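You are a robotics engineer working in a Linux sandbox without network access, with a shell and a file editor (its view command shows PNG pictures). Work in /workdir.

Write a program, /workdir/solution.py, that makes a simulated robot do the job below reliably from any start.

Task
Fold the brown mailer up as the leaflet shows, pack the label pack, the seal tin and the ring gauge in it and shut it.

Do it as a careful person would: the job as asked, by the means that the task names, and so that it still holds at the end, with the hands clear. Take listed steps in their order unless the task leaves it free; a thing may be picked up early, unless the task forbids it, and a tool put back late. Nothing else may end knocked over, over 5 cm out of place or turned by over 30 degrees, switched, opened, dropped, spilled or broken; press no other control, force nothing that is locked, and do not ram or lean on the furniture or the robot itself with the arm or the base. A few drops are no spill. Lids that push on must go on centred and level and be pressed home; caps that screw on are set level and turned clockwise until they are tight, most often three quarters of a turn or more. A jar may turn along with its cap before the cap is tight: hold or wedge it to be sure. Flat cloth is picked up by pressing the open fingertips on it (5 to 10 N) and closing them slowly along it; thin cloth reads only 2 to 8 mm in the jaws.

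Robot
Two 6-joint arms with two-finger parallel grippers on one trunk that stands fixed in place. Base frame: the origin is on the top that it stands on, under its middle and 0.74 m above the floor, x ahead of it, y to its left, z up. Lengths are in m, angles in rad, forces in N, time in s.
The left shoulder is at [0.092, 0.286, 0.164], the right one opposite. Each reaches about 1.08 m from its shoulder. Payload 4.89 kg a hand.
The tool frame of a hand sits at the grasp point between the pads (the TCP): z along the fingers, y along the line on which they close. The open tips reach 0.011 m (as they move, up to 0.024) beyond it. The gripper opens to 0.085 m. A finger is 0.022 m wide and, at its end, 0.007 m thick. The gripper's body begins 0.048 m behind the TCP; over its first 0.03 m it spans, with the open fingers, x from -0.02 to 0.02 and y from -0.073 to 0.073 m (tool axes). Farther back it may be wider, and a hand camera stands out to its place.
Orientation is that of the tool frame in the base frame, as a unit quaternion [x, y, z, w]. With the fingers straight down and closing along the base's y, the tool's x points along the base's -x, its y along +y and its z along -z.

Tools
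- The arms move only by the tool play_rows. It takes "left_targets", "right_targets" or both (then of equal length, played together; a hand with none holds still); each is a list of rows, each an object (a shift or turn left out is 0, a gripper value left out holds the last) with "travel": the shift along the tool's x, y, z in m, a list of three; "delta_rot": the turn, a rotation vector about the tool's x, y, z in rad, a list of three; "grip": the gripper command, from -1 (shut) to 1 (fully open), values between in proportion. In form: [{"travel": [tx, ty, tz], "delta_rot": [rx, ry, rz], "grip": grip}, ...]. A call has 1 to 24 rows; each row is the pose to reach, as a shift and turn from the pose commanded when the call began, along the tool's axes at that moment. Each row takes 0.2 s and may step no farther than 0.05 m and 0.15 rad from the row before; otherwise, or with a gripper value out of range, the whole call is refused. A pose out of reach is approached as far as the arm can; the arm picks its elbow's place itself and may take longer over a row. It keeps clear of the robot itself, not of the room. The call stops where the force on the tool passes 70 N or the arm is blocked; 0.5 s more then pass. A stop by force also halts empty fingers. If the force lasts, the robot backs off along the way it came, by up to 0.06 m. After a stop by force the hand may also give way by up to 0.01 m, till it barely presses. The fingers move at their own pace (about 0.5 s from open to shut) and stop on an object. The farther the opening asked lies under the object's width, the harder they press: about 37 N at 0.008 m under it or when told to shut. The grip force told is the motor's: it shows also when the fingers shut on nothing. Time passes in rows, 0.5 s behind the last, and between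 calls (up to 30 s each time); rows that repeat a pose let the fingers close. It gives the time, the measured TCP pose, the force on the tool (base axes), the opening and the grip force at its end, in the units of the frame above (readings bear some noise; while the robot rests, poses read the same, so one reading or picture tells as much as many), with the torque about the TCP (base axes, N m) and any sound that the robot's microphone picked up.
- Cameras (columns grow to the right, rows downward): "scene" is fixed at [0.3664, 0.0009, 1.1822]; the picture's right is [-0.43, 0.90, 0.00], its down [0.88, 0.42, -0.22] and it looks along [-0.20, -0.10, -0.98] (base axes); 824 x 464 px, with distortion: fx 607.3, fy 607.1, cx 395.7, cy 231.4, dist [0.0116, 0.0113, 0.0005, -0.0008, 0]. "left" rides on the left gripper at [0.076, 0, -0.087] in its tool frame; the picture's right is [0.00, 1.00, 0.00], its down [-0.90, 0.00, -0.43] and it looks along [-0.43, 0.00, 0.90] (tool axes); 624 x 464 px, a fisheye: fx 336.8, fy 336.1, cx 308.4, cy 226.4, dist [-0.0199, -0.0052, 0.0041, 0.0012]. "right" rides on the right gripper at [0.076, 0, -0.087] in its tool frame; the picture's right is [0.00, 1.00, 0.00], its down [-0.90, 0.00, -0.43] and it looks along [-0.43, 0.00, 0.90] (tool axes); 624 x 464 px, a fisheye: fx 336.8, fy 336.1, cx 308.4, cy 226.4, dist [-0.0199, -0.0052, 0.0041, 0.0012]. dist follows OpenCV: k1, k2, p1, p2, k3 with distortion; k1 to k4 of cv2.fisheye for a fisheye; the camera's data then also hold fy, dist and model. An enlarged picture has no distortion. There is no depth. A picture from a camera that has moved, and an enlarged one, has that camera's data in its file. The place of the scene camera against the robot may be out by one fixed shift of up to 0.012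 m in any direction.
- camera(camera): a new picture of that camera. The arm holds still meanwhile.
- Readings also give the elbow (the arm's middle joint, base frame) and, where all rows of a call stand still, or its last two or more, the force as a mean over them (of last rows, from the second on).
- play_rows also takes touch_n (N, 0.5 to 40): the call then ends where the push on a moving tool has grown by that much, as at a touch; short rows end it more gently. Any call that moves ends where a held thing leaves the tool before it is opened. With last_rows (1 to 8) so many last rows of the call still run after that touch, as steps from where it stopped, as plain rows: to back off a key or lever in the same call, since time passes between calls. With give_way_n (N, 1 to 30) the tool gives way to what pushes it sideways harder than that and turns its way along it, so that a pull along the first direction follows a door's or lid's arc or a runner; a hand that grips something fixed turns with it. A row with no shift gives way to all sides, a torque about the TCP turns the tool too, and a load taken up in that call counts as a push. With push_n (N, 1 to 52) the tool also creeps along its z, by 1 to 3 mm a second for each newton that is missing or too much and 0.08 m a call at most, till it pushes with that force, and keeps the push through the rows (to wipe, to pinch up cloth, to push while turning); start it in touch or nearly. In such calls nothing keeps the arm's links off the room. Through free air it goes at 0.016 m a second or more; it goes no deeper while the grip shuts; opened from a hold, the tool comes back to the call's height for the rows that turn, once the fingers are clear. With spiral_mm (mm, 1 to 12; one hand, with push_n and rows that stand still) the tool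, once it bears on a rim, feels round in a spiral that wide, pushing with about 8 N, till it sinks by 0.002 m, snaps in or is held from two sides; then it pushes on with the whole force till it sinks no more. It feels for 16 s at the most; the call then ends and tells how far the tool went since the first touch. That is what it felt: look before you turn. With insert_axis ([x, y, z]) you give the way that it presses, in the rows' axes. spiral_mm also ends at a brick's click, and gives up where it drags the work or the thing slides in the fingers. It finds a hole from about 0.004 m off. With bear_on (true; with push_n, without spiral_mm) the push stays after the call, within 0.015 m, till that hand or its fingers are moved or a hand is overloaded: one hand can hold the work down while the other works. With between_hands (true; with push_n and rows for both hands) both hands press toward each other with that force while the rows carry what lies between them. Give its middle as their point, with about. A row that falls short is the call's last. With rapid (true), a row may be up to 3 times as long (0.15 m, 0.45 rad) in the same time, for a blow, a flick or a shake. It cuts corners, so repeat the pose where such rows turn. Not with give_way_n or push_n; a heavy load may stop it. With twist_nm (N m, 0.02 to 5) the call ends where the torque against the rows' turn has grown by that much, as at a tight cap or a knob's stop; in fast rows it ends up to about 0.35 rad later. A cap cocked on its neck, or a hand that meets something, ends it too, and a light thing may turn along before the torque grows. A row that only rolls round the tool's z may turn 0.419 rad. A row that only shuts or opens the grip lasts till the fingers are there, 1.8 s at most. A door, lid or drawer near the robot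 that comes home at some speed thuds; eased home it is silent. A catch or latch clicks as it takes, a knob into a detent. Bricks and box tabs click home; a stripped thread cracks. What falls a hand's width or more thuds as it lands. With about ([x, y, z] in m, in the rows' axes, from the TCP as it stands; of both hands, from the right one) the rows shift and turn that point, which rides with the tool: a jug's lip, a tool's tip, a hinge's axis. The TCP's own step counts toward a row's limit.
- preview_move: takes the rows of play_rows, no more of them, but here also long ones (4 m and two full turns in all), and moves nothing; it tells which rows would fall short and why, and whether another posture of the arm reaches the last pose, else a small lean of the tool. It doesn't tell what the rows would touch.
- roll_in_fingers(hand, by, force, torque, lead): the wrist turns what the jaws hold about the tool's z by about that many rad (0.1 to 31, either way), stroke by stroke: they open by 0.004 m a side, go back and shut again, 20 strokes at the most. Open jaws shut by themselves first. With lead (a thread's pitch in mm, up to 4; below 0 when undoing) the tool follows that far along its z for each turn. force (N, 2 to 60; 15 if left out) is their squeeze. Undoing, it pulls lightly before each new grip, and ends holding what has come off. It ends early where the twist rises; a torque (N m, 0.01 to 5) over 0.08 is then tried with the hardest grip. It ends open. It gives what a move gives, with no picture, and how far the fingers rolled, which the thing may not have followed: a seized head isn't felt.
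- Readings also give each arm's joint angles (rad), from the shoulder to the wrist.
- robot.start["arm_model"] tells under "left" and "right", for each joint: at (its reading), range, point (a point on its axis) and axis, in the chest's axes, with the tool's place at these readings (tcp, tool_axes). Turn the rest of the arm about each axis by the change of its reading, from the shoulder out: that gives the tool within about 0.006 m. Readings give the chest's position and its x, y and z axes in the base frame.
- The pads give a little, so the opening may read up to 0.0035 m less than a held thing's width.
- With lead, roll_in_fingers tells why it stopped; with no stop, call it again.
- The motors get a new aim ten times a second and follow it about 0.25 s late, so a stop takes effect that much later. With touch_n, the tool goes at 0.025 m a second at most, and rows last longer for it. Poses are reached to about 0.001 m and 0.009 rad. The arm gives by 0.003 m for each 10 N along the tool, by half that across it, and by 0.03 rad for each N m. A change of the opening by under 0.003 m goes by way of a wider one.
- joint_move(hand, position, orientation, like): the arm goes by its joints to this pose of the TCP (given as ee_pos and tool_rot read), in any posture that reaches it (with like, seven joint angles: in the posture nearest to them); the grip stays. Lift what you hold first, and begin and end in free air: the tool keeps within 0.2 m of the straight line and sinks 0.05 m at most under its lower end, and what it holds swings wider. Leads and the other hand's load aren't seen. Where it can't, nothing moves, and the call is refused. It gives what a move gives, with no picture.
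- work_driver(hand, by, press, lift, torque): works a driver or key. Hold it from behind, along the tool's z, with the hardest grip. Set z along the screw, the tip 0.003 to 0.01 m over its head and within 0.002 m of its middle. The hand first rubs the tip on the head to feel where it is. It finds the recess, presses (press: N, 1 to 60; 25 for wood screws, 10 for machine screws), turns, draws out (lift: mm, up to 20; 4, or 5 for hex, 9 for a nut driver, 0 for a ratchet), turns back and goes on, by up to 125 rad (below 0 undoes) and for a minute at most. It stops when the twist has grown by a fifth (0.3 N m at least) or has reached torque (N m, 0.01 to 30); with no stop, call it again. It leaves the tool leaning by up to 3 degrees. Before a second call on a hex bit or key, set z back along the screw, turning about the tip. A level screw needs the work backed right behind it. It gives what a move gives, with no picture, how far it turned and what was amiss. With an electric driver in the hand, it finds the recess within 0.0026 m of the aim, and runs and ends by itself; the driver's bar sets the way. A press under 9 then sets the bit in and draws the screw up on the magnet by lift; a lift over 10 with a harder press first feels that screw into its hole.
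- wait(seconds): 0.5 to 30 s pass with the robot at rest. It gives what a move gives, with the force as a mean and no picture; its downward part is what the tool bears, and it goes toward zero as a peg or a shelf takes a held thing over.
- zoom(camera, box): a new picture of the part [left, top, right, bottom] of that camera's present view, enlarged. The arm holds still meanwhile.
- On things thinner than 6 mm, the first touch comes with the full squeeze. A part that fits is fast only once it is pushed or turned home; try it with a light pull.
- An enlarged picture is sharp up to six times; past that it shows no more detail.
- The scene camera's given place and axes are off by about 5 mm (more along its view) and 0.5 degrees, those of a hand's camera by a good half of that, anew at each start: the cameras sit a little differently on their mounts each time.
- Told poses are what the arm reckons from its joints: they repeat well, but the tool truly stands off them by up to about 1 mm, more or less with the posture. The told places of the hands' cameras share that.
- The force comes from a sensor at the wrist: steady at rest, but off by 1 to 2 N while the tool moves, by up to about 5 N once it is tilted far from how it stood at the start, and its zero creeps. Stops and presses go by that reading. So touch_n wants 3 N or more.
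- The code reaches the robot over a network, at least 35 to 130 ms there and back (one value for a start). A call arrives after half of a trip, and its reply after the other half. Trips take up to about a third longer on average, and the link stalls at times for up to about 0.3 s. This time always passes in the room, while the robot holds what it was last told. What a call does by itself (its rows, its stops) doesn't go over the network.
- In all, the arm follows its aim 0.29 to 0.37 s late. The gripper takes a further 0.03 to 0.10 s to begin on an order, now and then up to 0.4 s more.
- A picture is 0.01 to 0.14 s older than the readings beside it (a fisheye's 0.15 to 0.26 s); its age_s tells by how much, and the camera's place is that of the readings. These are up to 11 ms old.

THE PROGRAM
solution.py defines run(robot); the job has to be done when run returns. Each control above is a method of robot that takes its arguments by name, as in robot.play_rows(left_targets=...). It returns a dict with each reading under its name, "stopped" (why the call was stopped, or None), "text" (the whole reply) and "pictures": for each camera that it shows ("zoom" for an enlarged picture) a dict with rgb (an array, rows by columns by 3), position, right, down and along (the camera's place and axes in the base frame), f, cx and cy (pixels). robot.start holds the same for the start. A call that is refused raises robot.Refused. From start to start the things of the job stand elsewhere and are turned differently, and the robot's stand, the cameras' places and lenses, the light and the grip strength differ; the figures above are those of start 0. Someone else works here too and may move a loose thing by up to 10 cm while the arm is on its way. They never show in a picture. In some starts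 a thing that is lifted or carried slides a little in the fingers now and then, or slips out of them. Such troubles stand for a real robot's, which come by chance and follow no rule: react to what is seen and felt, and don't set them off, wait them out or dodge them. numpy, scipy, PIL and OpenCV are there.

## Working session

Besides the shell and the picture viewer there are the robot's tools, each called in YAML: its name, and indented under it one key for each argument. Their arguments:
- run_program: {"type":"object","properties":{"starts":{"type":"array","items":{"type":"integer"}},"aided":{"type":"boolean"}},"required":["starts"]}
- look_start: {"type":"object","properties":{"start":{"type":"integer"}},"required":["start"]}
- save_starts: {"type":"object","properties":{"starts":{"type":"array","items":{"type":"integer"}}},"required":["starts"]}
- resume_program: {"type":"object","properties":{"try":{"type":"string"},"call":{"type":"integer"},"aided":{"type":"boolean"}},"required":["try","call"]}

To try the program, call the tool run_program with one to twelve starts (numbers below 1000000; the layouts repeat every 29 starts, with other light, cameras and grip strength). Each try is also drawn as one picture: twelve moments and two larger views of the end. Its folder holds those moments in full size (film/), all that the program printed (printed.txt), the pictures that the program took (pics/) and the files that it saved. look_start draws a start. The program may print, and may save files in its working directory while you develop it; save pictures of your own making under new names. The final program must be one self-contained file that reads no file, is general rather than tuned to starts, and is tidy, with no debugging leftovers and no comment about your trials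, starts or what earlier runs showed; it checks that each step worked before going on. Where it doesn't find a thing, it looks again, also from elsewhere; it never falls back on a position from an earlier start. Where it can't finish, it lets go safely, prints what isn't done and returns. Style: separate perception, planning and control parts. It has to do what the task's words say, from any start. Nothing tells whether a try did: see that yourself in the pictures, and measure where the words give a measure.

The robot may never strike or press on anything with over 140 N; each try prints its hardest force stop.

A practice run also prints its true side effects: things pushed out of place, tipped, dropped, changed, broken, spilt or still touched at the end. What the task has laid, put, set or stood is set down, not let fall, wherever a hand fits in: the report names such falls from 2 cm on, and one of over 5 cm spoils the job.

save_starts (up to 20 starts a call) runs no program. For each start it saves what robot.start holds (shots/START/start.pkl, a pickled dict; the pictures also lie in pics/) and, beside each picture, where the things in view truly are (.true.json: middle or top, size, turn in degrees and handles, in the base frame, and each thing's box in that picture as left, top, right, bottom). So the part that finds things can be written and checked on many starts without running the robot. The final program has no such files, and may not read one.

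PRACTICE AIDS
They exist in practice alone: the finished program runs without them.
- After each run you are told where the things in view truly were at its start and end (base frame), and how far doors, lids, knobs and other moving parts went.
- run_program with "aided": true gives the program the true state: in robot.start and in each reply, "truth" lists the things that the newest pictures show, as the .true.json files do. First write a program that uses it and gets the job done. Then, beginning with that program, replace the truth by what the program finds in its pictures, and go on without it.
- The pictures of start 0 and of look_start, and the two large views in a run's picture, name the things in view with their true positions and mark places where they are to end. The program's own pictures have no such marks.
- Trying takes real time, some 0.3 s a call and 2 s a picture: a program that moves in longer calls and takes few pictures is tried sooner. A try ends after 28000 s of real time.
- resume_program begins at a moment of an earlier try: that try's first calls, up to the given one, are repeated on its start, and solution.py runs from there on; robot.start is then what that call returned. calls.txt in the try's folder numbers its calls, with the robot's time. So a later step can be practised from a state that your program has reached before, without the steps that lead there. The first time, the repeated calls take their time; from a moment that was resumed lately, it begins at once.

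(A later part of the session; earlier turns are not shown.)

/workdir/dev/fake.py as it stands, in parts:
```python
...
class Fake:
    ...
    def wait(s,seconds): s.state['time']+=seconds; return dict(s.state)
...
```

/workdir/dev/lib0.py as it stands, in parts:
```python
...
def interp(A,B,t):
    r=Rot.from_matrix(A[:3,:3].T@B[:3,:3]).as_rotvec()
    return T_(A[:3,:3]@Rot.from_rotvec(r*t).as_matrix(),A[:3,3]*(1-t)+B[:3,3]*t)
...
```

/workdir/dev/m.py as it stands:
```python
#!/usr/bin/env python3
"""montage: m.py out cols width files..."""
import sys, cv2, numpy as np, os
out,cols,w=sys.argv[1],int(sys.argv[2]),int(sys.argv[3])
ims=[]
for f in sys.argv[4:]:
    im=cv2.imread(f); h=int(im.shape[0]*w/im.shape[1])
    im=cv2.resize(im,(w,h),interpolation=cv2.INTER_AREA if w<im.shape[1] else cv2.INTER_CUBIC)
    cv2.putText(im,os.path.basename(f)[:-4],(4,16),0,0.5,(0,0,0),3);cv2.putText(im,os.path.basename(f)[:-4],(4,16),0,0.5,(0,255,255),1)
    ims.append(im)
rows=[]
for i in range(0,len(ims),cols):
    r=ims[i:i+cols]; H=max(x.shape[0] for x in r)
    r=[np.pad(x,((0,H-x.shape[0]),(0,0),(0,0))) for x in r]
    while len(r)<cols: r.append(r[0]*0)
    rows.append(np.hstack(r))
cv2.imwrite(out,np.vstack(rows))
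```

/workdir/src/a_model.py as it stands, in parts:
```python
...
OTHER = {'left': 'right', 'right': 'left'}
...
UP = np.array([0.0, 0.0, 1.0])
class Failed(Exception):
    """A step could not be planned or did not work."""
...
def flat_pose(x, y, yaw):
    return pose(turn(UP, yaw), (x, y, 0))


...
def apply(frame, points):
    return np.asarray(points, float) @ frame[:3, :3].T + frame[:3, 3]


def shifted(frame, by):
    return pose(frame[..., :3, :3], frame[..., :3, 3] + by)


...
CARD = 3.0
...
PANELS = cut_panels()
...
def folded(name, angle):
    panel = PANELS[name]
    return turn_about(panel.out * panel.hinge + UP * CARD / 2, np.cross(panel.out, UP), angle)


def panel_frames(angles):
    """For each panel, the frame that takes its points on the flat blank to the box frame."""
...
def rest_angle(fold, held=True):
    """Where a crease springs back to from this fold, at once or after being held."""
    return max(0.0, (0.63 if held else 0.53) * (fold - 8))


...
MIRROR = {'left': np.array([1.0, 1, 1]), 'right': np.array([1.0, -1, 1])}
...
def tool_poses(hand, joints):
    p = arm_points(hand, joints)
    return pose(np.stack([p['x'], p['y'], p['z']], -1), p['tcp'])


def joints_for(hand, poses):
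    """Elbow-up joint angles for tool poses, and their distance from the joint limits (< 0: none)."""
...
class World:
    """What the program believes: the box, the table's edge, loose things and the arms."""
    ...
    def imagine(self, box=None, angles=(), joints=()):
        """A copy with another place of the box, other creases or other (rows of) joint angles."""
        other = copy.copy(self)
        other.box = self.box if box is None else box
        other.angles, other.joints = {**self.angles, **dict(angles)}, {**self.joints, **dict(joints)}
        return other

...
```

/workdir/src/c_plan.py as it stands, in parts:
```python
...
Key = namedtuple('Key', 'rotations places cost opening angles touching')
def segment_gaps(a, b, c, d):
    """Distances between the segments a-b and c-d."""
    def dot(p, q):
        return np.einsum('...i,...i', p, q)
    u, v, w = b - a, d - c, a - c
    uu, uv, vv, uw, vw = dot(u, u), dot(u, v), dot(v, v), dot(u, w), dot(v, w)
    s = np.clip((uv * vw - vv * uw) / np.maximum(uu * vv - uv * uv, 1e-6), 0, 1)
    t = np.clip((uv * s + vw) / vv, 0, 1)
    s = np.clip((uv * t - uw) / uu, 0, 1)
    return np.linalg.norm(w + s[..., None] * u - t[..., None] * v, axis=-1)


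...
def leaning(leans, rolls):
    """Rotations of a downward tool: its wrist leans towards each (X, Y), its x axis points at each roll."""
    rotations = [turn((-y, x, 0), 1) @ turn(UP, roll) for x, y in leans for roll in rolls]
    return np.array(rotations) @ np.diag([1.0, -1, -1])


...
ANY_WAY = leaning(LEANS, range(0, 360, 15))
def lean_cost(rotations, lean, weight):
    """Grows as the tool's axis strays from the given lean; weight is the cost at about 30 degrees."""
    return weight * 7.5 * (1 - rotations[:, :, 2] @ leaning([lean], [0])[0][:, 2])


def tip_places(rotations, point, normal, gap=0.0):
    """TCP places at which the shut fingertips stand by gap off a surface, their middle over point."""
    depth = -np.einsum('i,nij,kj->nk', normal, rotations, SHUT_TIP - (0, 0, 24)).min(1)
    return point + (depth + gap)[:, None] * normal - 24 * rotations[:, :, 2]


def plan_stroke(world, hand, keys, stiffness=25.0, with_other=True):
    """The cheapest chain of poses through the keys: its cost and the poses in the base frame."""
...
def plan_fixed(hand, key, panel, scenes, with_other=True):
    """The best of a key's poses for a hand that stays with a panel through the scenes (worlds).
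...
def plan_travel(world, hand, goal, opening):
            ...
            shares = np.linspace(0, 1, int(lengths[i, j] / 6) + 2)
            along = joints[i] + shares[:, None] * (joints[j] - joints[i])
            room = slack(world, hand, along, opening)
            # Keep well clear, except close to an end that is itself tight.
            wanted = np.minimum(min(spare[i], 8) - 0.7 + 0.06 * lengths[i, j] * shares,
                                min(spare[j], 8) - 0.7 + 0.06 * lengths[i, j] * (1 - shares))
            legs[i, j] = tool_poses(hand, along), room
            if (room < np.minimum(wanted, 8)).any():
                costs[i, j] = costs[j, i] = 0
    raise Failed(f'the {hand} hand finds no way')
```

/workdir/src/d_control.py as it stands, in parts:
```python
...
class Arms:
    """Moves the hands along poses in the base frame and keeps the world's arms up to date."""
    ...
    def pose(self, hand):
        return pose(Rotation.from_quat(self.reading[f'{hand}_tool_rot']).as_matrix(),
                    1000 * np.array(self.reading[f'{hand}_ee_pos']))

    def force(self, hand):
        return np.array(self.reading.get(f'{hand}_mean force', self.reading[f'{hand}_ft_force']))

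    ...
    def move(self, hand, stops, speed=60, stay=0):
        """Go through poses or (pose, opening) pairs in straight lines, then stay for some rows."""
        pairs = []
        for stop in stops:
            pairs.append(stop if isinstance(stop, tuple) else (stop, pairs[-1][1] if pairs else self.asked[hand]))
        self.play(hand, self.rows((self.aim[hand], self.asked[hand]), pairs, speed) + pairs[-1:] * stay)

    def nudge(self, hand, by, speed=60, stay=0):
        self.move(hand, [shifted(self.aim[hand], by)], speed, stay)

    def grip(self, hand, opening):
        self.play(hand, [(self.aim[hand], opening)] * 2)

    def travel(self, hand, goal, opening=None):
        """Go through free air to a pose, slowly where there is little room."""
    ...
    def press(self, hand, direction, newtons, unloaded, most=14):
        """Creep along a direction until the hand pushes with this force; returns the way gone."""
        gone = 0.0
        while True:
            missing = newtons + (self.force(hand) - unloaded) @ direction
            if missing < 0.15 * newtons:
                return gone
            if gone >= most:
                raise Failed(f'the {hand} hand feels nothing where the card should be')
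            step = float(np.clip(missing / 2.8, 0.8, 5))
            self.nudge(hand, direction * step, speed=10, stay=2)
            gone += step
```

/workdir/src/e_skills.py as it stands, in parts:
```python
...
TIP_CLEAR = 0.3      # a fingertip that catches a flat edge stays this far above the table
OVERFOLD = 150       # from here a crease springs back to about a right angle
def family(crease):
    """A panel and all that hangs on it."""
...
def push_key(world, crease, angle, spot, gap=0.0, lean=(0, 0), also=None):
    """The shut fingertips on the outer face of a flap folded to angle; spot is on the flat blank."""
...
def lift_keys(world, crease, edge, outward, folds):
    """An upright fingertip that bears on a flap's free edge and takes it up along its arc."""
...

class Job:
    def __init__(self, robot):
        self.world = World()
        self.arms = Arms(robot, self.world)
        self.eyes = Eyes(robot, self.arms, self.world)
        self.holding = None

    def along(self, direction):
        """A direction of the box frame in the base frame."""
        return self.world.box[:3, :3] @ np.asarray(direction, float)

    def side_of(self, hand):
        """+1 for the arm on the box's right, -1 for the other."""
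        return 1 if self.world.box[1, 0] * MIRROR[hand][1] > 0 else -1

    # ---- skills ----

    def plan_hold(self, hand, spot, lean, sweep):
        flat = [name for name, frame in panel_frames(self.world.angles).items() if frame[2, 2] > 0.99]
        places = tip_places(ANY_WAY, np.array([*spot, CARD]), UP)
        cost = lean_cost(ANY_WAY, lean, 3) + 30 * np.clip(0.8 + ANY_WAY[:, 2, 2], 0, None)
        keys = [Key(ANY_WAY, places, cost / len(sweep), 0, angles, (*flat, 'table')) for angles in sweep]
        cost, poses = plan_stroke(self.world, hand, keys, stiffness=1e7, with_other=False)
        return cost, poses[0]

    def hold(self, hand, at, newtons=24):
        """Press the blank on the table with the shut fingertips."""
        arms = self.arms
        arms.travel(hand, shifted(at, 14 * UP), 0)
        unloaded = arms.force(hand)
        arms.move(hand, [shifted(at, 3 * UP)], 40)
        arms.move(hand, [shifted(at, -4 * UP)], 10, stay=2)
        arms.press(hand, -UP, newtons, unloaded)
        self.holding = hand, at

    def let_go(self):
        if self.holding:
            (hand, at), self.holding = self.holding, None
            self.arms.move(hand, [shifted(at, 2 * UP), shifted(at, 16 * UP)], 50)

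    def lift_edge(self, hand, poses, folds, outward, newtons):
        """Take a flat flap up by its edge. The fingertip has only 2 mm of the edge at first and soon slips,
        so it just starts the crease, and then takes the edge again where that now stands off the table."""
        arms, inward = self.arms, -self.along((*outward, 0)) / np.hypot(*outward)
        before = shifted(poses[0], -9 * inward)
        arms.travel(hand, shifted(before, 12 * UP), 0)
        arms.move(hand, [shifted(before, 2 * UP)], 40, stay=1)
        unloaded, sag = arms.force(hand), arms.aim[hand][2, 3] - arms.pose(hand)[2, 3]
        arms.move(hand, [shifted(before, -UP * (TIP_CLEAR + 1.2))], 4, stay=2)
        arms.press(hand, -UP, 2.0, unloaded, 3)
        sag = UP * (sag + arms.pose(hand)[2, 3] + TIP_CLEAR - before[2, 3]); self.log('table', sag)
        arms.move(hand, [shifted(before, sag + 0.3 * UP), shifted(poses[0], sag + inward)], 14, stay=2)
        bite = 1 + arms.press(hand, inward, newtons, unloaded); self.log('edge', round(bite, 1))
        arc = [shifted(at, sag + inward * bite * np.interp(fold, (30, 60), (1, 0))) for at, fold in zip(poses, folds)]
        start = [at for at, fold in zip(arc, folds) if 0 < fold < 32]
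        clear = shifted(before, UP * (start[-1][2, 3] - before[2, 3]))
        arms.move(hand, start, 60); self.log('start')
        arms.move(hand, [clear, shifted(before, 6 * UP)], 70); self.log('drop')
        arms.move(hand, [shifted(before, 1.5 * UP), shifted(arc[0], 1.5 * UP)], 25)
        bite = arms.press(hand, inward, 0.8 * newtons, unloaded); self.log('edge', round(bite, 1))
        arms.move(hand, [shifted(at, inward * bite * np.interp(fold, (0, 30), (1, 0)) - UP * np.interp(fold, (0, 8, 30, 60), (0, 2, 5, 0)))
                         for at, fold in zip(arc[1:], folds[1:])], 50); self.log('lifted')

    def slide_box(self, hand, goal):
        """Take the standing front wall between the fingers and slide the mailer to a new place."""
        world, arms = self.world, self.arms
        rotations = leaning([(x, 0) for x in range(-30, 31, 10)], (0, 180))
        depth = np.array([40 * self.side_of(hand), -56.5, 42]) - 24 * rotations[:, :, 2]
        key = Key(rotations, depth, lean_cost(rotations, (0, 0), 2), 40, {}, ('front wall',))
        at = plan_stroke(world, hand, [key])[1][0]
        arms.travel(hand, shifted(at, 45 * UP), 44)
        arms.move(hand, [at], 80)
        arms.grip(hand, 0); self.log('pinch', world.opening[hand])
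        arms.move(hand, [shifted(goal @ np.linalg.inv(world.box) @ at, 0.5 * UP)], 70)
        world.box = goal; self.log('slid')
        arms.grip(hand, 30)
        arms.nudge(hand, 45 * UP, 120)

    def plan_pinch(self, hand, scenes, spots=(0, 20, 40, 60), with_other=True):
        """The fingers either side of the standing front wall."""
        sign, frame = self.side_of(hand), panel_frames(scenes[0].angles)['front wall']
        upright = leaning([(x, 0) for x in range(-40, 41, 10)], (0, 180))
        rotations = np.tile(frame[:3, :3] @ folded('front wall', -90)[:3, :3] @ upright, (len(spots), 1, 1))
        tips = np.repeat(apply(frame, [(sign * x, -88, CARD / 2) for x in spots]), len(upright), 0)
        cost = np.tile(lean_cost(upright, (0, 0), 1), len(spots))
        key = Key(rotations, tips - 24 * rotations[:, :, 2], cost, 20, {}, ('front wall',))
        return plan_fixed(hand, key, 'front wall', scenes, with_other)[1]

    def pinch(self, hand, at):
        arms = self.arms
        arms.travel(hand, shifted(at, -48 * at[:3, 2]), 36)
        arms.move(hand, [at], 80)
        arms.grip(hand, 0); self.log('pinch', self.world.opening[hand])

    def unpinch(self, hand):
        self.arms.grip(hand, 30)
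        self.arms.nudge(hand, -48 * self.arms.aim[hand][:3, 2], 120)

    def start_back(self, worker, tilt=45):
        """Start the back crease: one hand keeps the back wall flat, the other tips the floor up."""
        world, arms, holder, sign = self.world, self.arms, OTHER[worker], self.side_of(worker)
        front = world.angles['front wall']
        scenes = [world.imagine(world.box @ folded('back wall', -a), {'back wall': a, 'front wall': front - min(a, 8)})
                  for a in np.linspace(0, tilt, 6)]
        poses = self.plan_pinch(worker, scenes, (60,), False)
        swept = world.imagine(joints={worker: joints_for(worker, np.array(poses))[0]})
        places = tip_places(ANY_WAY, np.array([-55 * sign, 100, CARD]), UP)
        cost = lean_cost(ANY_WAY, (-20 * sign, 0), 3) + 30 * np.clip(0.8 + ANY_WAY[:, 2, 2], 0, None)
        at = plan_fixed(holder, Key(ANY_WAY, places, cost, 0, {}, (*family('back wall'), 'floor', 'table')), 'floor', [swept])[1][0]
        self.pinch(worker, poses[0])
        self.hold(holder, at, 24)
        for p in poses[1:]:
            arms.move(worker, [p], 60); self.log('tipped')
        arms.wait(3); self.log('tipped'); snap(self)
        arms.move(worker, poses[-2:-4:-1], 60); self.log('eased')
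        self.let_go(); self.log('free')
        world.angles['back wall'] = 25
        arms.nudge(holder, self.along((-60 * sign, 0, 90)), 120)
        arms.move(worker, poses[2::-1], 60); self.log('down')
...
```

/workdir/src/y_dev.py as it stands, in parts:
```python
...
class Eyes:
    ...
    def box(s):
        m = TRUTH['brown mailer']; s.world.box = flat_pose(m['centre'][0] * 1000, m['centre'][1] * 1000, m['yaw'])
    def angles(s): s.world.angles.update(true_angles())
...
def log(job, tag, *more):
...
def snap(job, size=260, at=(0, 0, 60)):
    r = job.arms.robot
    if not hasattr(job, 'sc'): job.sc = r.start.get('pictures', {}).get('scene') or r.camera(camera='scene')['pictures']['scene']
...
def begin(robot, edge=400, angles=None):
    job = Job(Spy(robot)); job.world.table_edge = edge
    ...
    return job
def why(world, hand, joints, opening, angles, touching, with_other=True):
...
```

resume_program:
  try: "runs/024_start6"
  call: 29
  aided: true

```text
start 6: the program ran to its end; ended at 92 s after 24 calls; force stops 0; side effects: none; picture: runs/026_start6/film.png
truly, at the start (base frame, m): brown mailer middle [0.318, -0.011, 0.002], turned 90.0 degrees; label pack middle [0.184, -0.286, 0.008], turned 92.0 degrees; brown mailer inside top [0.314, -0.011, 0.003], turned 90.0 degrees; seal tin middle [0.226, 0.336, 0.008], turned 178.0 degrees; ring gauge middle [0.229, 0.253, 0.008], turned -176.0 degrees; brown mailer left front ear middle [0.406, -0.127, 0.002], turned to -0.0 degrees (shut 90.0, open 0.0); brown mailer front wall middle [0.408, -0.012, 0.002], turned to -0.0 degrees (shut 90.0, open 0.0); brown mailer left wall top middle [0.317, -0.175, 0.002], turned to 0.0 degrees (shut 90.0, open 0.0); brown mailer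 left outer wall middle [0.317, -0.138, 0.002], turned to -0.0 degrees (shut 90.0, open 0.0); brown mailer left inner wall middle [0.317, -0.211, 0.002], turned to 0.0 degrees (shut 90.0, open 0.0); brown mailer right front ear middle [0.408, 0.103, 0.002], turned to -0.0 degrees (shut 90.0, open 0.0); brown mailer right inner wall middle [0.32, 0.189, 0.002], turned to 0.0 degrees (shut 90.0, open 0.0); brown mailer left back ear middle [0.229, -0.126, 0.002], turned to 0.0 degrees (shut 90.0, open 0.0); brown mailer right wall top middle [0.319, 0.153, 0.002], turned to 0.0 degrees (shut 90.0, open 0.0); brown mailer right outer wall middle [0.319, 0.116, 0.002], turned to -0.0 degrees (shut 90.0, open 0.0); brown mailer back wall middle [0.228, -0.01, 0.002], turned to -0.0 degrees (shut 90.0, open 0.0)
truly, at the end (base frame, m): brown mailer middle [0.369, -0.011, 0.018], turned 91.0 degrees; label pack middle [0.184, -0.286, 0.008], turned 92.0 degrees; brown mailer inside top [0.365, -0.011, 0.019], turned 91.0 degrees; seal tin middle [0.226, 0.336, 0.008], turned 178.0 degrees; ring gauge middle [0.229, 0.253, 0.008], turned -176.0 degrees; brown mailer left front ear middle [0.426, -0.124, 0.067], turned to -12.8 degrees (shut 90.0, open 0.0); brown mailer front wall middle [0.418, -0.01, 0.068], turned to 81.4 degrees (shut 90.0, open 0.0); brown mailer left outer wall middle [0.372, -0.138, 0.018], turned to 0.1 degrees (shut 90.0, open 0.0); brown mailer right back ear middle [0.281, 0.103, 0.002], turned to 0.3 degrees (shut 90.0, open 0.0); brown mailer left wall top middle [0.372, -0.175, 0.018], turned to -0.0 degrees (shut 90.0, open 0.0); brown mailer right lid wing middle [0.191, 0.093, 0.002], turned to 0.6 degrees (shut 90.0, open 0.0); brown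 mailer right outer wall middle [0.367, 0.116, 0.019], turned to 0.4 degrees (shut 90.0, open 0.0); brown mailer right wall top middle [0.366, 0.153, 0.019], turned to -0.0 degrees (shut 90.0, open 0.0); brown mailer right front ear middle [0.422, 0.105, 0.067], turned to -12.8 degrees (shut 90.0, open 0.0); brown mailer right inner wall middle [0.365, 0.189, 0.019], turned to -0.0 degrees (shut 90.0, open 0.0); brown mailer left inner wall middle [0.373, -0.211, 0.018], turned to -0.0 degrees (shut 90.0, open 0.0)
truly, parts that move: brown mailer left front ear turns from 90 (shut) to 0 (open) degrees: -0 at the start, -12.8 to -0 on the way, -12.8 at the end; brown mailer front wall turns from 90 (shut) to 0 (open) degrees: -0 at the start, -0 to 87.1 on the way, 81.4 at the end; brown mailer left wall top turns from 90 (shut) to 0 (open) degrees: 0 at the start, 0 to 0 on the way, -0 at the end; brown mailer left outer wall turns from 90 (shut) to 0 (open) degrees: -0 at the start, -0 to 0.2 on the way, 0.1 at the end; brown mailer left inner wall turns from 90 (shut) to 0 (open) degrees: 0 at the start, 0 to 0 on the way, -0 at the end; brown mailer right front ear turns from 90 (shut) to 0 (open) degrees: -0 at the start, -12.8 to -0 on the way, -12.8 at the end; brown mailer right inner wall turns from 90 (shut) to 0 (open) degrees: 0 at the start, 0 to 0 on the way, -0 at the end; brown mailer left back ear turns from 90 (shut) to 0 (open) degrees: 0 at the start, 0 to 0.2 on the way, 0.2 at the end
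2 63s STAGE back F [0,0,-1] [0,0,0] fw=87 lfe=-13 rfe=-13
5 68s pinch 2.9 F [0,0,0] [0,0,0] 
10 76s tipped F [1,3,21] [-2,-1,-2] fw=79 bw=8 box [ 0  1 10] 0 8
11 77s tipped F [1,3,21] [-1,0,-2] bw=16 box [ 0  2 19] 0 17
12 78s tipped F [2,3,21] [-1,-1,-2] bw=26 box [ 0  6 27] 0 26
13 79s tipped F [1,3,22] [-2,-2,-1] bw=35 box [ 0 10 35] 0 35
14 80s tipped F [1,3,22] [-2,-1,0] bw=44 box [ 0 16 41] 0 44
15 84s tipped F [1,3,21] [-2,-1,-1]  box [ 0 16 42] 0 44
18 85s eased F [1,3,21] [1,-1,1] bw=26 box [ 0  6 27] 0 26
19 87s free F [0,0,0] [0,0,0]  box [ 0  6 27] 0 26
21 90s down F [0,0,0] [0,0,0] fw=87 bw=17
23 92s rest F [-1,0,0] [0,0,-1] fw=81 box [ 0 -3 18] 1 17
24 92s end F [-1,0,0] [0,0,-1]  box [ 0 -3 18] 1 17
```

```bash
cd /workdir
python3 - <<'E'
s=open('src/e_skills.py').read()
head,tail=s.split('class Job:')
head+='''def edge_key(world, crease, angle, edge, outward, gap=0.0, overlap=16):
    """The side of the shut fingers against the free edge of a flap that stands off the table."""
    frame = panel_frames({**world.angles, crease: angle})[crease]
    away = PANELS[crease].out
    along = abs(ANY_WAY.transpose(0, 2, 1) @ away)
    half = np.maximum(along[:, :2] @ (11, 5.7), along[:, :2] @ (7, 12.7)) - 1.5 * along[:, 1] ** 2
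    places = apply(frame, (*edge, 0)) + (half + gap)[:, None] * away - (24 - overlap) * ANY_WAY[:, :, 2]
    cost = lean_cost(ANY_WAY, 10 * away[:2], 2) + 60 * np.clip(ANY_WAY[:, :, 2] @ away, 0, None) ** 2
    return Key(ANY_WAY, places, cost, 0, {crease: angle}, family(crease))


'''
tail='''class Job:
    def __init__(self, robot):
        self.world = World()
        self.arms = Arms(robot, self.world)
        self.eyes = Eyes(robot, self.arms, self.world)
        self.holding = None

    def along(self, direction):
        """A direction of the box frame in the base frame."""
        return self.world.box[:3, :3] @ np.asarray(direction, float)

    def side_of(self, hand):
        """+1 for the arm on the box's right, -1 for the other."""
        return 1 if self.world.box[1, 0] * MIRROR[hand][1] > 0 else -1

    # ---- skills ----

    def plan_hold(self, hand, spot, lean, scenes, with_other=False):
        flat = [name for name, frame in panel_frames(scenes[0].angles).items() if frame[2, 2] > 0.99]
        places = tip_places(ANY_WAY, np.array([*spot, CARD]), UP)
        cost = lean_cost(ANY_WAY, lean, 3) + 30 * np.clip(0.8 + ANY_WAY[:, 2, 2], 0, None)
        return plan_fixed(hand, Key(ANY_WAY, places, cost, 0, {}, (*flat, 'table')), 'floor', scenes, with_other)[1][0]

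    def sweep(self, crease, angles):
        return [self.world.imagine(angles={crease: angle}) for angle in angles]

'''+tail[tail.index('    def hold(self'):tail.index('    def slide_box')]+'''    def plan_pinch(self, hand, scenes, spots=(0, 20, 40, 60), with_other=True):
        """The fingers either side of the standing front wall."""
        sign, frame = self.side_of(hand), panel_frames(scenes[0].angles)['front wall']
        upright = leaning([(x, 0) for x in range(-40, 41, 10)], (0, 180))
        rotations = np.tile(frame[:3, :3] @ folded('front wall', -90)[:3, :3] @ upright, (len(spots), 1, 1))
        tips = np.repeat(apply(frame, [(sign * x, -88, CARD / 2) for x in spots]), len(upright), 0)
        cost = np.tile(lean_cost(upright, (0, 0), 1), len(spots))
        key = Key(rotations, tips - 24 * rotations[:, :, 2], cost, 20, {}, ('front wall',))
        return plan_fixed(hand, key, 'front wall', scenes, with_other)[1]

    def pinch(self, hand, at):
        arms = self.arms
        arms.travel(hand, shifted(at, -48 * at[:3, 2]), 36)
        arms.move(hand, [at], 80)
        arms.grip(hand, 0); self.log('pinch', self.world.opening[hand])

    def unpinch(self, hand):
        self.arms.grip(hand, 30)
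        self.arms.nudge(hand, -48 * self.arms.aim[hand][:3, 2], 120)

    def stroke(self, hand, approach, push, retreat, stay=0):
        """Push a flap through the keys, keep it there for a while and let it spring back."""
        arms = self.arms
        poses = plan_stroke(self.world, hand, [approach._replace(touching=())] + push + retreat)[1]
        arms.travel(hand, poses[0], 0)
        if getattr(self, 'slow', 0):
            for p in poses[1:1 + len(push)]: arms.move(hand, [p], 55); self.log('step')
        arms.move(hand, poses[1 + (len(push) - 1) * getattr(self, 'slow', 0):1 + len(push)], 55)
        if stay:
            arms.wait(stay)
        self.log('over')
        arms.move(hand, poses[1 + len(push):], 70); self.log('rest')

    def hold_side(self, hand, scenes, with_other=False):
        sign = self.side_of(hand)
        self.hold(hand, self.plan_hold(hand, (182 * sign, 0), (10 * sign, -20), scenes, with_other), 28)

    # ---- steps ----

    def start_front(self, worker, top=135):
        world, arms, holder, sign = self.world, self.arms, OTHER[worker], self.side_of(worker)
        crease = 'front wall'
        self.hold(holder, self.plan_hold(holder, (0, 25), (-15 * sign, 25), self.sweep(crease, (0, top))), 28)
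        spot, folds = (30 * sign, -106), (0, 8, 18, 28, 38, 48, 60)
        lift = lift_keys(world, crease, (spot[0], -123), (0, -1), folds)
        push = [push_key(world, crease, a, spot) for a in np.linspace(75, top, 5)]
        back = [push_key(world, crease, a, spot, gap) for a, gap in ((110, 0), (90, 0), (72, 0), (62, 12))]
        poses = plan_stroke(world, worker, lift + push + back)[1]
        self.lift_edge(worker, poses[:len(lift)], folds, (0, -1), 15)
        arms.move(worker, poses[len(lift):], 55)
        world.angles[crease] = rest_angle(top, held=False); self.log('rest')
        self.let_go()

    def start_back(self, worker, goal, tilt=66):
        """Slide the mailer to its place and start the back crease: one hand keeps the back wall flat
        while the other tips the floor up."""
        world, arms, holder, sign = self.world, self.arms, OTHER[worker], self.side_of(worker)
        front, rest = world.angles['front wall'], rest_angle(tilt)
        scenes = [world.imagine(goal @ folded('back wall', -a), {'back wall': a, 'front wall': front - 0.3 * a})
                  for a in np.linspace(0, tilt, 7)]
        first, *poses = self.plan_pinch(worker, [world] + scenes, (60,), False)
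        self.pinch(worker, first)
        arms.move(worker, [shifted(poses[0], 0.5 * UP)], 70)
        world.box = goal; self.log('slid')
        swept = world.imagine(joints={worker: joints_for(worker, np.array(poses))[0]})
        self.hold(holder, self.plan_hold(holder, (-55 * sign, 104), (-20 * sign, 10), [swept], True), 28)
        arms.move(worker, poses[1:], 60)
        arms.wait(4); self.log('tipped'); snap(self)
        arms.move(worker, poses[-2:2:-1], 60)
        self.let_go()
        arms.nudge(holder, self.along((-130 * sign, 0, 100)), 120)
        arms.move(worker, poses[2::-1], 60); self.log('down')
        world.angles['back wall'] = rest - 3
        away = shifted(poses[0], -48 * poses[0][:3, 2])
        world.joints[worker] = joints_for(worker, np.array([poses[0], away]))[0]
        self.hold_side(holder, self.sweep('back wall', (rest, 90, 120, OVERFOLD)), True)
        self.unpinch(worker); self.log('rest')

    def overfold_back(self, worker):
        world, sign, crease = self.world, self.side_of(worker), 'back wall'
        start, top = world.angles[crease], OVERFOLD + 2

        def at_edge(angle, gap=0.0, overlap=16):
            return edge_key(world, crease, angle, (99 * sign, 223), None, gap, overlap)

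        def on_face(angle, x, y, gap=0.0):
            return push_key(world, crease, angle, (x * sign, y), gap)
        self.stroke(worker, at_edge(start, 18, 32),
                    [at_edge(a, 0, overlap) for a, overlap in zip(np.linspace(start, 92, 6), (26, 20, 16, 16, 16, 16))]
                    + [on_face(104, 85, 195), on_face(116, 60, 145), on_face(128, 40, 108), on_face(140, 40, 108),
                       on_face(top, 40, 108)],
                    [on_face(135, 40, 108), on_face(115, 50, 125), on_face(100, 60, 150), on_face(88, 70, 180, 14)], 8)
        world.angles[crease] = rest_angle(top)

    def overfold(self, worker, crease, spot, top, stay=8):
        world, start = self.world, self.world.angles[crease]

        def key(angle, gap=0.0):
            return push_key(world, crease, angle, spot, gap)
        rest = rest_angle(top)
        self.stroke(worker, key(start, 14), [key(a) for a in np.linspace(start, top, int((top - start) / 17) + 2)],
                    [key(a) for a in np.linspace(top, rest, 4)[1:]] + [key(rest - 5, 12)], stay)
        world.angles[crease] = rest

    def fold_ear(self, worker, end):
        sign = self.side_of(worker)
        self.overfold(worker, f"{'right' if sign > 0 else 'left'} {end} ear",
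                      (124 * sign, 76 * (1 if end == 'back' else -1)), 156, 6)
'''
open('src/e_skills.py','w').write(head+tail)
E
cat > dev/r1.py <<'E'
def run(robot):
    job = begin(robot, 400); fake = globals().get('FAKE')
    def look():
        if not fake: job.eyes.box(); job.eyes.angles()
    try:
        job.start_front('right'); look()
        job.log('STAGE back'); job.start_back('right', flat_pose(362, -11, 90))
        job.log('STAGE overfold'); job.slow = 1
        job.overfold_back('right'); job.slow = 0; look()
        job.overfold('right', 'front wall', (-20, -106), OVERFOLD); look(); snap(job)
        job.log('STAGE ears')
        job.fold_ear('right', 'back'); look()
        job.fold_ear('right', 'front'); job.let_go(); snap(job)
    except Failed as e: print('FAILED', e)
    job.log('end')
E
dev/B dev/r1.py && dev/F 6
```

```text
  plan right 16.9 (0,0|90) (5,0|90) (0,-20|90) (0,-30|90) (-10,-40|75)
21 40s slid F [0,0,0] [0,0,0]  box [ 0 44  2] 0 0
26 53s tipped F [0,0,0] [0,0,0]  box [ 0 44  2] 0 0
31 61s down F [0,0,0] [0,0,0]  box [ 0 44  2] 0 0
36 69s rest F [0,0,0] [0,0,0]  box [ 0 44  2] 0 0
36 69s STAGE overfold F [0,0,0] [0,0,0]  box [ 0 44  2] 0 0
  plan right 22.9 (-10,0|165) (-10,10|165) (-10,10|150) (0,10|150) (0,10|135) (0,10|120) (0,20|120)
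40 79s step F [0,0,0] [0,0,0]  box [ 0 44  2] 0 0
41 81s step F [0,0,0] [0,0,0]  box [ 0 44  2] 0 0
42 82s step F [0,0,0] [0,0,0]  box [ 0 44  2] 0 0
43 84s step F [0,0,0] [0,0,0]  box [ 0 44  2] 0 0
44 85s step F [0,0,0] [0,0,0]  box [ 0 44  2] 0 0
45 87s step F [0,0,0] [0,0,0]  box [ 0 44  2] 0 0
46 88s step F [0,0,0] [0,0,0]  box [ 0 44  2] 0 0
47 90s step F [0,0,0] [0,0,0]  box [ 0 44  2] 0 0
48 92s step F [0,0,0] [0,0,0]  box [ 0 44  2] 0 0
49 93s step F [0,0,0] [0,0,0]  box [ 0 44  2] 0 0
50 94s step F [0,0,0] [0,0,0]  box [ 0 44  2] 0 0
52 103s over F [0,0,0] [0,0,0]  box [ 0 44  2] 0 0
53 106s rest F [0,0,0] [0,0,0]  box [ 0 44  2] 0 0
  plan right 9.9 (-10,-40|75) (0,-30|90) (0,-20|90)
FAILED the right hand finds no way
53 106s end F [0,0,0] [0,0,0]  box [ 0 44  2] 0 0
cpu 13.7
```

```bash
cd /workdir && cat >> src/y_dev.py <<'E'
_plan_travel = plan_travel
def plan_travel(world, hand, goal, opening):
    try: return _plan_travel(world, hand, goal, opening)
    except Failed:
        for n, q in (('from', world.joints[hand][None]), ('to', joints_for(hand, goal)[0])):
            print('  travel', n, np.round(np.degrees(q[0])), apply(np.linalg.inv(world.box) @ tool_poses(hand, q)[0], (0, 0, 24)), {k: round(float(v[0]), 1) for k, v in why(world, hand, q, opening, world.angles, ()).items() if v[0] < 8})
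        raise
E
sed -i 's/|F \\\[0,0,0\\\] \\\[0,0,0\\\] \*\$/|F \\[0,0,0\\] \\[0,0,0\\]/' dev/F; cat dev/F; dev/B dev/r1.py && dev/F 6
```

```text
#!/bin/bash
cd /workdir; python3 dev/fake.py "$@" 2>&1 | grep -v -E '^\s+(File|~|\^|raise|g\[|return|job\.|self\.|poses|cost|at =|try)|^Traceback|^    [a-z].*\(|F \[0,0,0\] \[0,0,0\]'
  plan right 16.9 (0,0|90) (5,0|90) (0,-20|90) (0,-30|90) (-10,-40|75)
  plan right 22.9 (-10,0|165) (-10,10|165) (-10,10|150) (0,10|150) (0,10|135) (0,10|120) (0,20|120)
  plan right 9.9 (-10,-40|75) (0,-30|90) (0,-20|90)
  travel from [ 48. -11. 137. 140. 105.  16.] [-70.   88.1 124. ] {}
  travel to [20. 35. 88. 87. 69. 28.] [ -20.  -100.5   36.7] {}
FAILED the right hand finds no way
cpu 15.6
```

```bash
cd /workdir && python3 - <<'E'
s=open('src/c_plan.py').read()
s=s.replace('''                costs[i, j] = costs[j, i] = 0
''','''                # Legs that pass the same spot are likely to fail too.
                spot = legs[i, j][0][room.argmin(), :3, 3]
                costs += (costs > 0) * 120 * np.exp(-(segment_gaps(places[:, None], places, spot, spot) / 35) ** 2)
                costs[i, j] = costs[j, i] = 0
''')
open('src/c_plan.py','w').write(s)
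E
dev/B dev/r1.py && dev/F 6
```

```text
solution.py:292: RuntimeWarning: invalid value encountered in divide
  t = np.clip((uv * s + vw) / vv, 0, 1)
  plan right 16.9 (0,0|90) (5,0|90) (0,-20|90) (0,-30|90) (-10,-40|75)
  travel from [20. 31. 96. 91. 68. 28.] [ -30.  -102.    33.3] {}
  travel to [ 24.  18. 105. 102.  81. 113.] [-60.  -87.2  74.8] {}
FAILED the right hand finds no way
cpu 2.1
```

```bash
cd /workdir && sed -i 's|t = np.clip((uv \* s + vw) / vv, 0, 1)|t = np.clip((uv * s + vw) / np.maximum(vv, 1e-6), 0, 1)|; s|s = np.clip((uv \* t - uw) / uu, 0, 1)|s = np.clip((uv * t - uw) / np.maximum(uu, 1e-6), 0, 1)|' src/c_plan.py && dev/B dev/r1.py && dev/F 6
```

```text
  plan right 16.9 (0,0|90) (5,0|90) (0,-20|90) (0,-30|90) (-10,-40|75)
  plan right 22.9 (-10,0|165) (-10,10|165) (-10,10|150) (0,10|150) (0,10|135) (0,10|120) (0,20|120)
  plan right 9.9 (-10,-40|75) (0,-30|90) (0,-20|90)
  plan right 65.1 (-10,10|150) (-30,0|120) (-50,-10|90)
  plan right 26.5 (-30,-20|120) (-30,-10|120) (-30,0|135) (-30,10|135)
cpu 14.0
```

run_program:
  starts: [6]
  aided: true

```text
start 6: the program ran to its end; ended at 28 s after 16 calls; force stops 0; side effects: sample mailer is still touched; picture: runs/027_start6/film.png
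truly, at the start (base frame, m): brown mailer middle [0.318, -0.011, 0.002], turned 90.0 degrees; label pack middle [0.184, -0.286, 0.008], turned 92.0 degrees; brown mailer inside top [0.314, -0.011, 0.003], turned 90.0 degrees; seal tin middle [0.226, 0.336, 0.008], turned 178.0 degrees; ring gauge middle [0.229, 0.253, 0.008], turned -176.0 degrees; brown mailer left front ear middle [0.406, -0.127, 0.002], turned to -0.0 degrees (shut 90.0, open 0.0); brown mailer front wall middle [0.408, -0.012, 0.002], turned to -0.0 degrees (shut 90.0, open 0.0); brown mailer left wall top middle [0.317, -0.175, 0.002], turned to 0.0 degrees (shut 90.0, open 0.0); brown mailer left outer wall middle [0.317, -0.138, 0.002], turned to -0.0 degrees (shut 90.0, open 0.0); brown mailer left inner wall middle [0.317, -0.211, 0.002], turned to 0.0 degrees (shut 90.0, open 0.0); brown mailer right front ear middle [0.408, 0.103, 0.002], turned to -0.0 degrees (shut 90.0, open 0.0); brown mailer right inner wall middle [0.32, 0.189, 0.002], turned to 0.0 degrees (shut 90.0, open 0.0); brown mailer left back ear middle [0.229, -0.126, 0.002], turned to 0.0 degrees (shut 90.0, open 0.0); brown mailer right wall top middle [0.319, 0.153, 0.002], turned to 0.0 degrees (shut 90.0, open 0.0); brown mailer right outer wall middle [0.319, 0.116, 0.002], turned to -0.0 degrees (shut 90.0, open 0.0); brown mailer back wall middle [0.228, -0.01, 0.002], turned to -0.0 degrees (shut 90.0, open 0.0)
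truly, at the end (base frame, m): brown mailer middle [0.318, -0.011, 0.002], turned 90.0 degrees; label pack middle [0.184, -0.286, 0.008], turned 92.0 degrees; brown mailer inside top [0.314, -0.011, 0.003], turned 90.0 degrees; seal tin middle [0.226, 0.336, 0.008], turned 178.0 degrees; ring gauge middle [0.229, 0.253, 0.008], turned -176.0 degrees; brown mailer back wall middle [0.228, -0.011, 0.002], turned to 0.0 degrees (shut 90.0, open 0.0); brown mailer front wall middle [0.408, -0.012, 0.002], turned to -0.0 degrees (shut 90.0, open 0.0); brown mailer left front ear middle [0.406, -0.127, 0.002], turned to 0.0 degrees (shut 90.0, open 0.0); brown mailer right back ear middle [0.231, 0.104, 0.002], turned to 0.0 degrees (shut 90.0, open 0.0); brown mailer right outer wall middle [0.319, 0.116, 0.002], turned to 0.0 degrees (shut 90.0, open 0.0); brown mailer left back ear middle [0.229, -0.126, 0.002], turned to 0.0 degrees (shut 90.0, open 0.0); brown mailer left outer wall middle [0.318, -0.138, 0.002], turned to 0.0 degrees (shut 90.0, open 0.0); brown mailer lid middle [0.14, -0.01, 0.002], turned to -0.0 degrees (shut 90.0, open 0.0); brown mailer right front ear middle [0.408, 0.103, 0.002], turned to 0.0 degrees (shut 90.0, open 0.0); brown mailer right wall top middle [0.32, 0.153, 0.002], turned to -0.0 degrees (shut 90.0, open 0.0); brown mailer left wall top middle [0.317, -0.175, 0.002], turned to -0.0 degrees (shut 90.0, open 0.0)
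truly, parts that move: brown mailer left front ear turns from 90 (shut) to 0 (open) degrees: -0 at the start, -0 to -0 on the way, 0 at the end; brown mailer front wall turns from 90 (shut) to 0 (open) degrees: -0 at the start, -0 to -0 on the way, -0 at the end; brown mailer left wall top turns from 90 (shut) to 0 (open) degrees: 0 at the start, 0 to 0 on the way, -0 at the end; brown mailer left outer wall turns from 90 (shut) to 0 (open) degrees: -0 at the start, -0 to -0 on the way, 0 at the end; brown mailer left inner wall turns from 90 (shut) to 0 (open) degrees: 0 at the start, 0 to 0 on the way, 0 at the end; brown mailer right front ear turns from 90 (shut) to 0 (open) degrees: -0 at the start, -0 to -0 on the way, 0 at the end; brown mailer right inner wall turns from 90 (shut) to 0 (open) degrees: 0 at the start, 0 to 0 on the way, 0 at the end; brown mailer left back ear turns from 90 (shut) to 0 (open) degrees: 0 at the start, 0 to 0 on the way, 0 at the end
FAILED the right hand feels nothing where the card should be
16 28s end F [4,3,28] [0,0,0]
```

```bash
cd /workdir && python3 - <<'E'
s=open('src/e_skills.py').read()
a=s.index('    def lift_edge(');b=s.index('    def plan_pinch')
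s=s[:a]+'''    def feel_table(self, hand, at):
        """How far off the arm's height is at a pose just over the table; 0 if the table ends before it."""
        arms = self.arms
        arms.move(hand, [shifted(at, 2 * UP)], 40, stay=1)
        unloaded, sag = arms.force(hand), arms.aim[hand][2, 3] - arms.pose(hand)[2, 3]
        arms.move(hand, [shifted(at, -UP * (TIP_CLEAR + 1.2))], 4, stay=2)
        if arms.press(hand, -UP, 2.0, unloaded, 1.5) is None:
            return 0.0
        return sag + arms.pose(hand)[2, 3] + TIP_CLEAR - at[2, 3]

    def lift_edge(self, hand, poses, folds, inward, overhangs):
        """Take a flat flap up by its edge. On the table the fingertip has only 2 mm of the edge and soon slips,
        so it just starts the crease, and then takes the edge again where that now stands off the table."""
        arms = self.arms
        before = shifted(poses[0], -9 * inward)
        arms.travel(hand, shifted(before, 12 * UP), 0)
        unloaded = arms.force(hand)
        low = UP * (-9 if overhangs else self.feel_table(hand, before)); self.log('table', low)
        arms.move(hand, [shifted(before, low + 0.3 * UP), shifted(poses[0], low + inward)], 14, stay=2)
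        bite = 1 + arms.push(hand, inward, 12 if overhangs else 15, unloaded); self.log('edge', round(bite, 1))
        if not overhangs:
            start = [shifted(at, low + inward * bite) for at, fold in zip(poses, folds) if 0 < fold < 32]
            arms.move(hand, start, 60); self.log('start')
            arms.move(hand, [shifted(before, UP * (start[-1][2, 3] - before[2, 3])), shifted(before, 6 * UP)], 70); self.log('drop')
            low += 1.5 * UP
            arms.move(hand, [shifted(before, low), shifted(poses[0], low + bite * inward)], 25)
            bite += arms.push(hand, inward, 12, unloaded); self.log('edge', round(bite, 1))
        arms.move(hand, [shifted(at, inward * bite * np.interp(fold, (25, 60), (1, 0))
                                 + UP * np.interp(fold, (0, 15, 30, 60), (low[2], min(low[2], -3), -5, 0)))
                         for at, fold in zip(poses[1:], folds[1:])], 50); self.log('lifted')

'''+s[b:]
s=s.replace("arms.press(hand, -UP, newtons, unloaded)","arms.push(hand, -UP, newtons, unloaded)")
s=s.replace("self.lift_edge(worker, poses[:len(lift)], folds, (0, -1), 15)",
 "overhangs = min(apply(world.box, (spot[0] + x, -123, 0))[0] for x in (-13, 13)) > world.table_edge + 12\n        self.lift_edge(worker, poses[:len(lift)], folds, self.along((0, 1, 0)), overhangs)")
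open('src/e_skills.py','w').write(s)
s=open('src/d_control.py').read()
s=s.replace('''returns the way gone."""''','''returns the way gone, or None."""''')
s=s.replace('''                raise Failed(f'the {hand} hand feels nothing where the card should be')
''','''                return None
''')
s+='''
    def push(self, hand, direction, newtons, unloaded, most=14):
        gone = self.press(hand, direction, newtons, unloaded, most)
        if gone is None:
            raise Failed(f'the {hand} hand feels nothing where the card should be')
        return gone
'''
open('src/d_control.py','w').write(s)
E
dev/B dev/r1.py && dev/F 6 | tail -1
```

```text
cpu 19.0
```

run_program:
  starts: [6]
  aided: true

```text
start 6: the program ran to its end; ended at 191 s after 72 calls; force stops 0; side effects: none; picture: runs/028_start6/film.png
truly, at the start (base frame, m): brown mailer middle [0.318, -0.011, 0.002], turned 90.0 degrees; label pack middle [0.184, -0.286, 0.008], turned 92.0 degrees; brown mailer inside top [0.314, -0.011, 0.003], turned 90.0 degrees; seal tin middle [0.226, 0.336, 0.008], turned 178.0 degrees; ring gauge middle [0.229, 0.253, 0.008], turned -176.0 degrees; brown mailer left front ear middle [0.406, -0.127, 0.002], turned to -0.0 degrees (shut 90.0, open 0.0); brown mailer front wall middle [0.408, -0.012, 0.002], turned to -0.0 degrees (shut 90.0, open 0.0); brown mailer left wall top middle [0.317, -0.175, 0.002], turned to 0.0 degrees (shut 90.0, open 0.0); brown mailer left outer wall middle [0.317, -0.138, 0.002], turned to -0.0 degrees (shut 90.0, open 0.0); brown mailer left inner wall middle [0.317, -0.211, 0.002], turned to 0.0 degrees (shut 90.0, open 0.0); brown mailer right front ear middle [0.408, 0.103, 0.002], turned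 to -0.0 degrees (shut 90.0, open 0.0); brown mailer right inner wall middle [0.32, 0.189, 0.002], turned to 0.0 degrees (shut 90.0, open 0.0); brown mailer left back ear middle [0.229, -0.126, 0.002], turned to 0.0 degrees (shut 90.0, open 0.0); brown mailer right wall top middle [0.319, 0.153, 0.002], turned to 0.0 degrees (shut 90.0, open 0.0); brown mailer right outer wall middle [0.319, 0.116, 0.002], turned to -0.0 degrees (shut 90.0, open 0.0); brown mailer back wall middle [0.228, -0.01, 0.002], turned to -0.0 degrees (shut 90.0, open 0.0)
truly, at the end (base frame, m): brown mailer middle [0.368, -0.01, 0.002], turned 92.0 degrees; label pack middle [0.184, -0.286, 0.008], turned 92.0 degrees; brown mailer inside top [0.364, -0.01, 0.004], turned 92.0 degrees; seal tin middle [0.226, 0.336, 0.008], turned 178.0 degrees; ring gauge middle [0.229, 0.253, 0.008], turned -176.0 degrees; brown mailer left front ear middle [0.41, -0.097, 0.04], turned to 91.8 degrees (shut 90.0, open 0.0); brown mailer right inner wall middle [0.362, 0.19, 0.002], turned to 0.6 degrees (shut 90.0, open 0.0); brown mailer right wall top middle [0.363, 0.154, 0.002], turned to -0.7 degrees (shut 90.0, open 0.0); brown mailer left outer wall middle [0.372, -0.137, 0.002], turned to -1.1 degrees (shut 90.0, open 0.0); brown mailer left wall top middle [0.373, -0.173, 0.002], turned to 1.1 degrees (shut 90.0, open 0.0); brown mailer right outer wall middle [0.364, 0.117, 0.002], turned to 0.3 degrees (shut 90.0, open 0.0); brown mailer left back ear middle [0.326, -0.1, 0.042], turned to 90.6 degrees (shut 90.0, open 0.0); brown mailer left inner wall middle [0.374, -0.21, 0.002], turned to 1.0 degrees (shut 90.0, open 0.0); brown mailer right front ear middle [0.432, 0.107, 0.032], turned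 to -7.8 degrees (shut 90.0, open 0.0); brown mailer right back ear middle [0.293, 0.103, 0.03], turned to -7.4 degrees (shut 90.0, open 0.0); brown mailer front wall middle [0.432, -0.008, 0.034], turned to 76.6 degrees (shut 90.0, open 0.0)
truly, parts that move: brown mailer left front ear turns from 90 (shut) to 0 (open) degrees: -0 at the start, -20.5 to 156.5 on the way, 91.8 at the end; brown mailer front wall turns from 90 (shut) to 0 (open) degrees: -0 at the start, -0 to 145.5 on the way, 76.6 at the end; brown mailer left wall top turns from 90 (shut) to 0 (open) degrees: 0 at the start, 0 to 1.1 on the way, 1.1 at the end; brown mailer left outer wall turns from 90 (shut) to 0 (open) degrees: -0 at the start, -3.6 to 0.1 on the way, -1.1 at the end; brown mailer left inner wall turns from 90 (shut) to 0 (open) degrees: 0 at the start, 0 to 1 on the way, 1 at the end; brown mailer right front ear turns from 90 (shut) to 0 (open) degrees: -0 at the start, -20.5 to -0 on the way, -7.8 at the end; brown mailer right inner wall turns from 90 (shut) to 0 (open) degrees: 0 at the start, 0 to 1.1 on the way, 0.6 at the end; brown mailer left back ear turns from 90 (shut) to 0 (open) degrees: 0 at the start, -19.8 to 154.9 on the way, 90.6 at the end
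10 19s table [-0. -0. -9.] [ -30.  -142.7   12.7] F [4,3,28] [0,-1,0] 
12 24s edge 4.5 [ -30.3 -133.8   -7.4] F [4,4,28] [-1,-11,0] 
13 27s lifted F [4,4,28] [-1,-6,2] fw=57
14 32s rest F [3,4,27] [-2,-1,0] fw=64
15 34s STAGE back F [0,0,0] [-1,-2,0] 
18 41s pinch 3.1 F [0,0,0] [-1,-2,0] 
19 42s slid F [0,0,0] [-1,-1,-1] 
26 60s tipped F [2,4,29] [-2,-2,0] fw=45 bw=66 lid=2 box [ 0 33 53] 0 66
31 68s down F [-1,0,0] [-1,-2,0] fw=64 bw=29
38 79s rest F [1,7,27] [-1,-1,-1] 
38 79s STAGE overfold F [1,7,27] [-1,-1,-1] 
42 93s step F [1,4,26] [-2,3,1] bw=31 box [ 1 -3  2] 1 0
43 94s step F [2,4,26] [-1,0,-1] bw=42 box [ 1 -3  2] 1 0
44 96s step F [1,4,26] [0,1,0] bw=53 lid=4 box [ 1 -3  2] 1 0
45 97s step F [1,4,26] [-1,2,0] bw=63 lid=6 llw=2 box [ 1 -4  2] 1 0
46 99s step F [1,3,26] [0,2,0] bw=75 box [ 1 -4  2] 1 0
47 100s step F [1,4,26] [0,2,0] bw=86 box [ 1 -4  2] 1 0
48 102s step F [1,4,26] [0,2,1] bw=99 box [ 1 -4  2] 1 0
49 104s step F [1,4,26] [-1,2,1] bw=112 lid=4 box [ 1 -4  2] 1 0
50 105s step F [1,3,26] [-1,2,2] bw=124 lid=2 box [ 0 -4  2] 1 0
51 106s step F [1,3,26] [0,4,2] bw=135 box [ 0 -4  2] 1 0
52 107s step F [1,2,26] [-1,9,16] bw=141 lbe=-6 rbe=-6 box [ 0 -8  2] 2 0
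54 117s over F [1,2,25] [-1,3,9] bw=145 lbe=-20 rbe=-20 box [ 0 -8  2] 2 0
55 120s rest F [1,2,26] [0,0,0] bw=85 lbe=-7 rbe=-7 box [ 0 -8  2] 2 0
58 140s over F [1,2,25] [-1,-4,8] fw=146 lfe=-20 rfe=-20 box [0 3 2] -1 0
59 142s rest F [1,2,25] [-1,0,-1] fw=86 lfe=-8 rfe=-8 box [0 3 2] -1 0
60 142s STAGE ears F [1,2,25] [-1,0,-1] 
65 166s over F [6,1,25] [-2,-1,0] bw=68 lbe=154 llw=57 low=-3 box [ 2 -4  3] 1 1
66 168s rest F [6,0,26] [-1,0,-1] lbe=91 llw=54 low=-1 box [ 2 -4  2] 1 0
69 188s over F [3,1,25] [-1,2,0] fw=77 lfe=156 box [-1  3  2] 0 0
70 190s rest F [3,1,26] [-1,1,0] lfe=92 box [-1  3  2] 0 0
72 191s end F [0,0,0] [-1,1,0]  box [-1  3  2] 0 0
```

```bash
cd /workdir && ls runs/028_start6/pics runs/028_start6/film | head -40; python3 dev/m.py view/a.png 2 700 $(ls runs/028_start6/pics/*zoom*.png | tail -2) $(ls runs/028_start6/film/*.png | tail -4 | head -2)
```

```text
runs/028_start6/film:
00_0s.png
01_13s.png
02_32s.png
03_45s.png
04_60s.png
05_71s.png
06_90s.png
07_102s.png
08_117s.png
09_140s.png
10_177s.png
11_191s.png

runs/028_start6/pics:
000_left.json
000_left.png
000_right.json
000_right.png
000_scene.json
000_scene.png
036_zoom.json
036_zoom.png
080_zoom.json
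080_zoom.png
096_zoom.json
096_zoom.png
```

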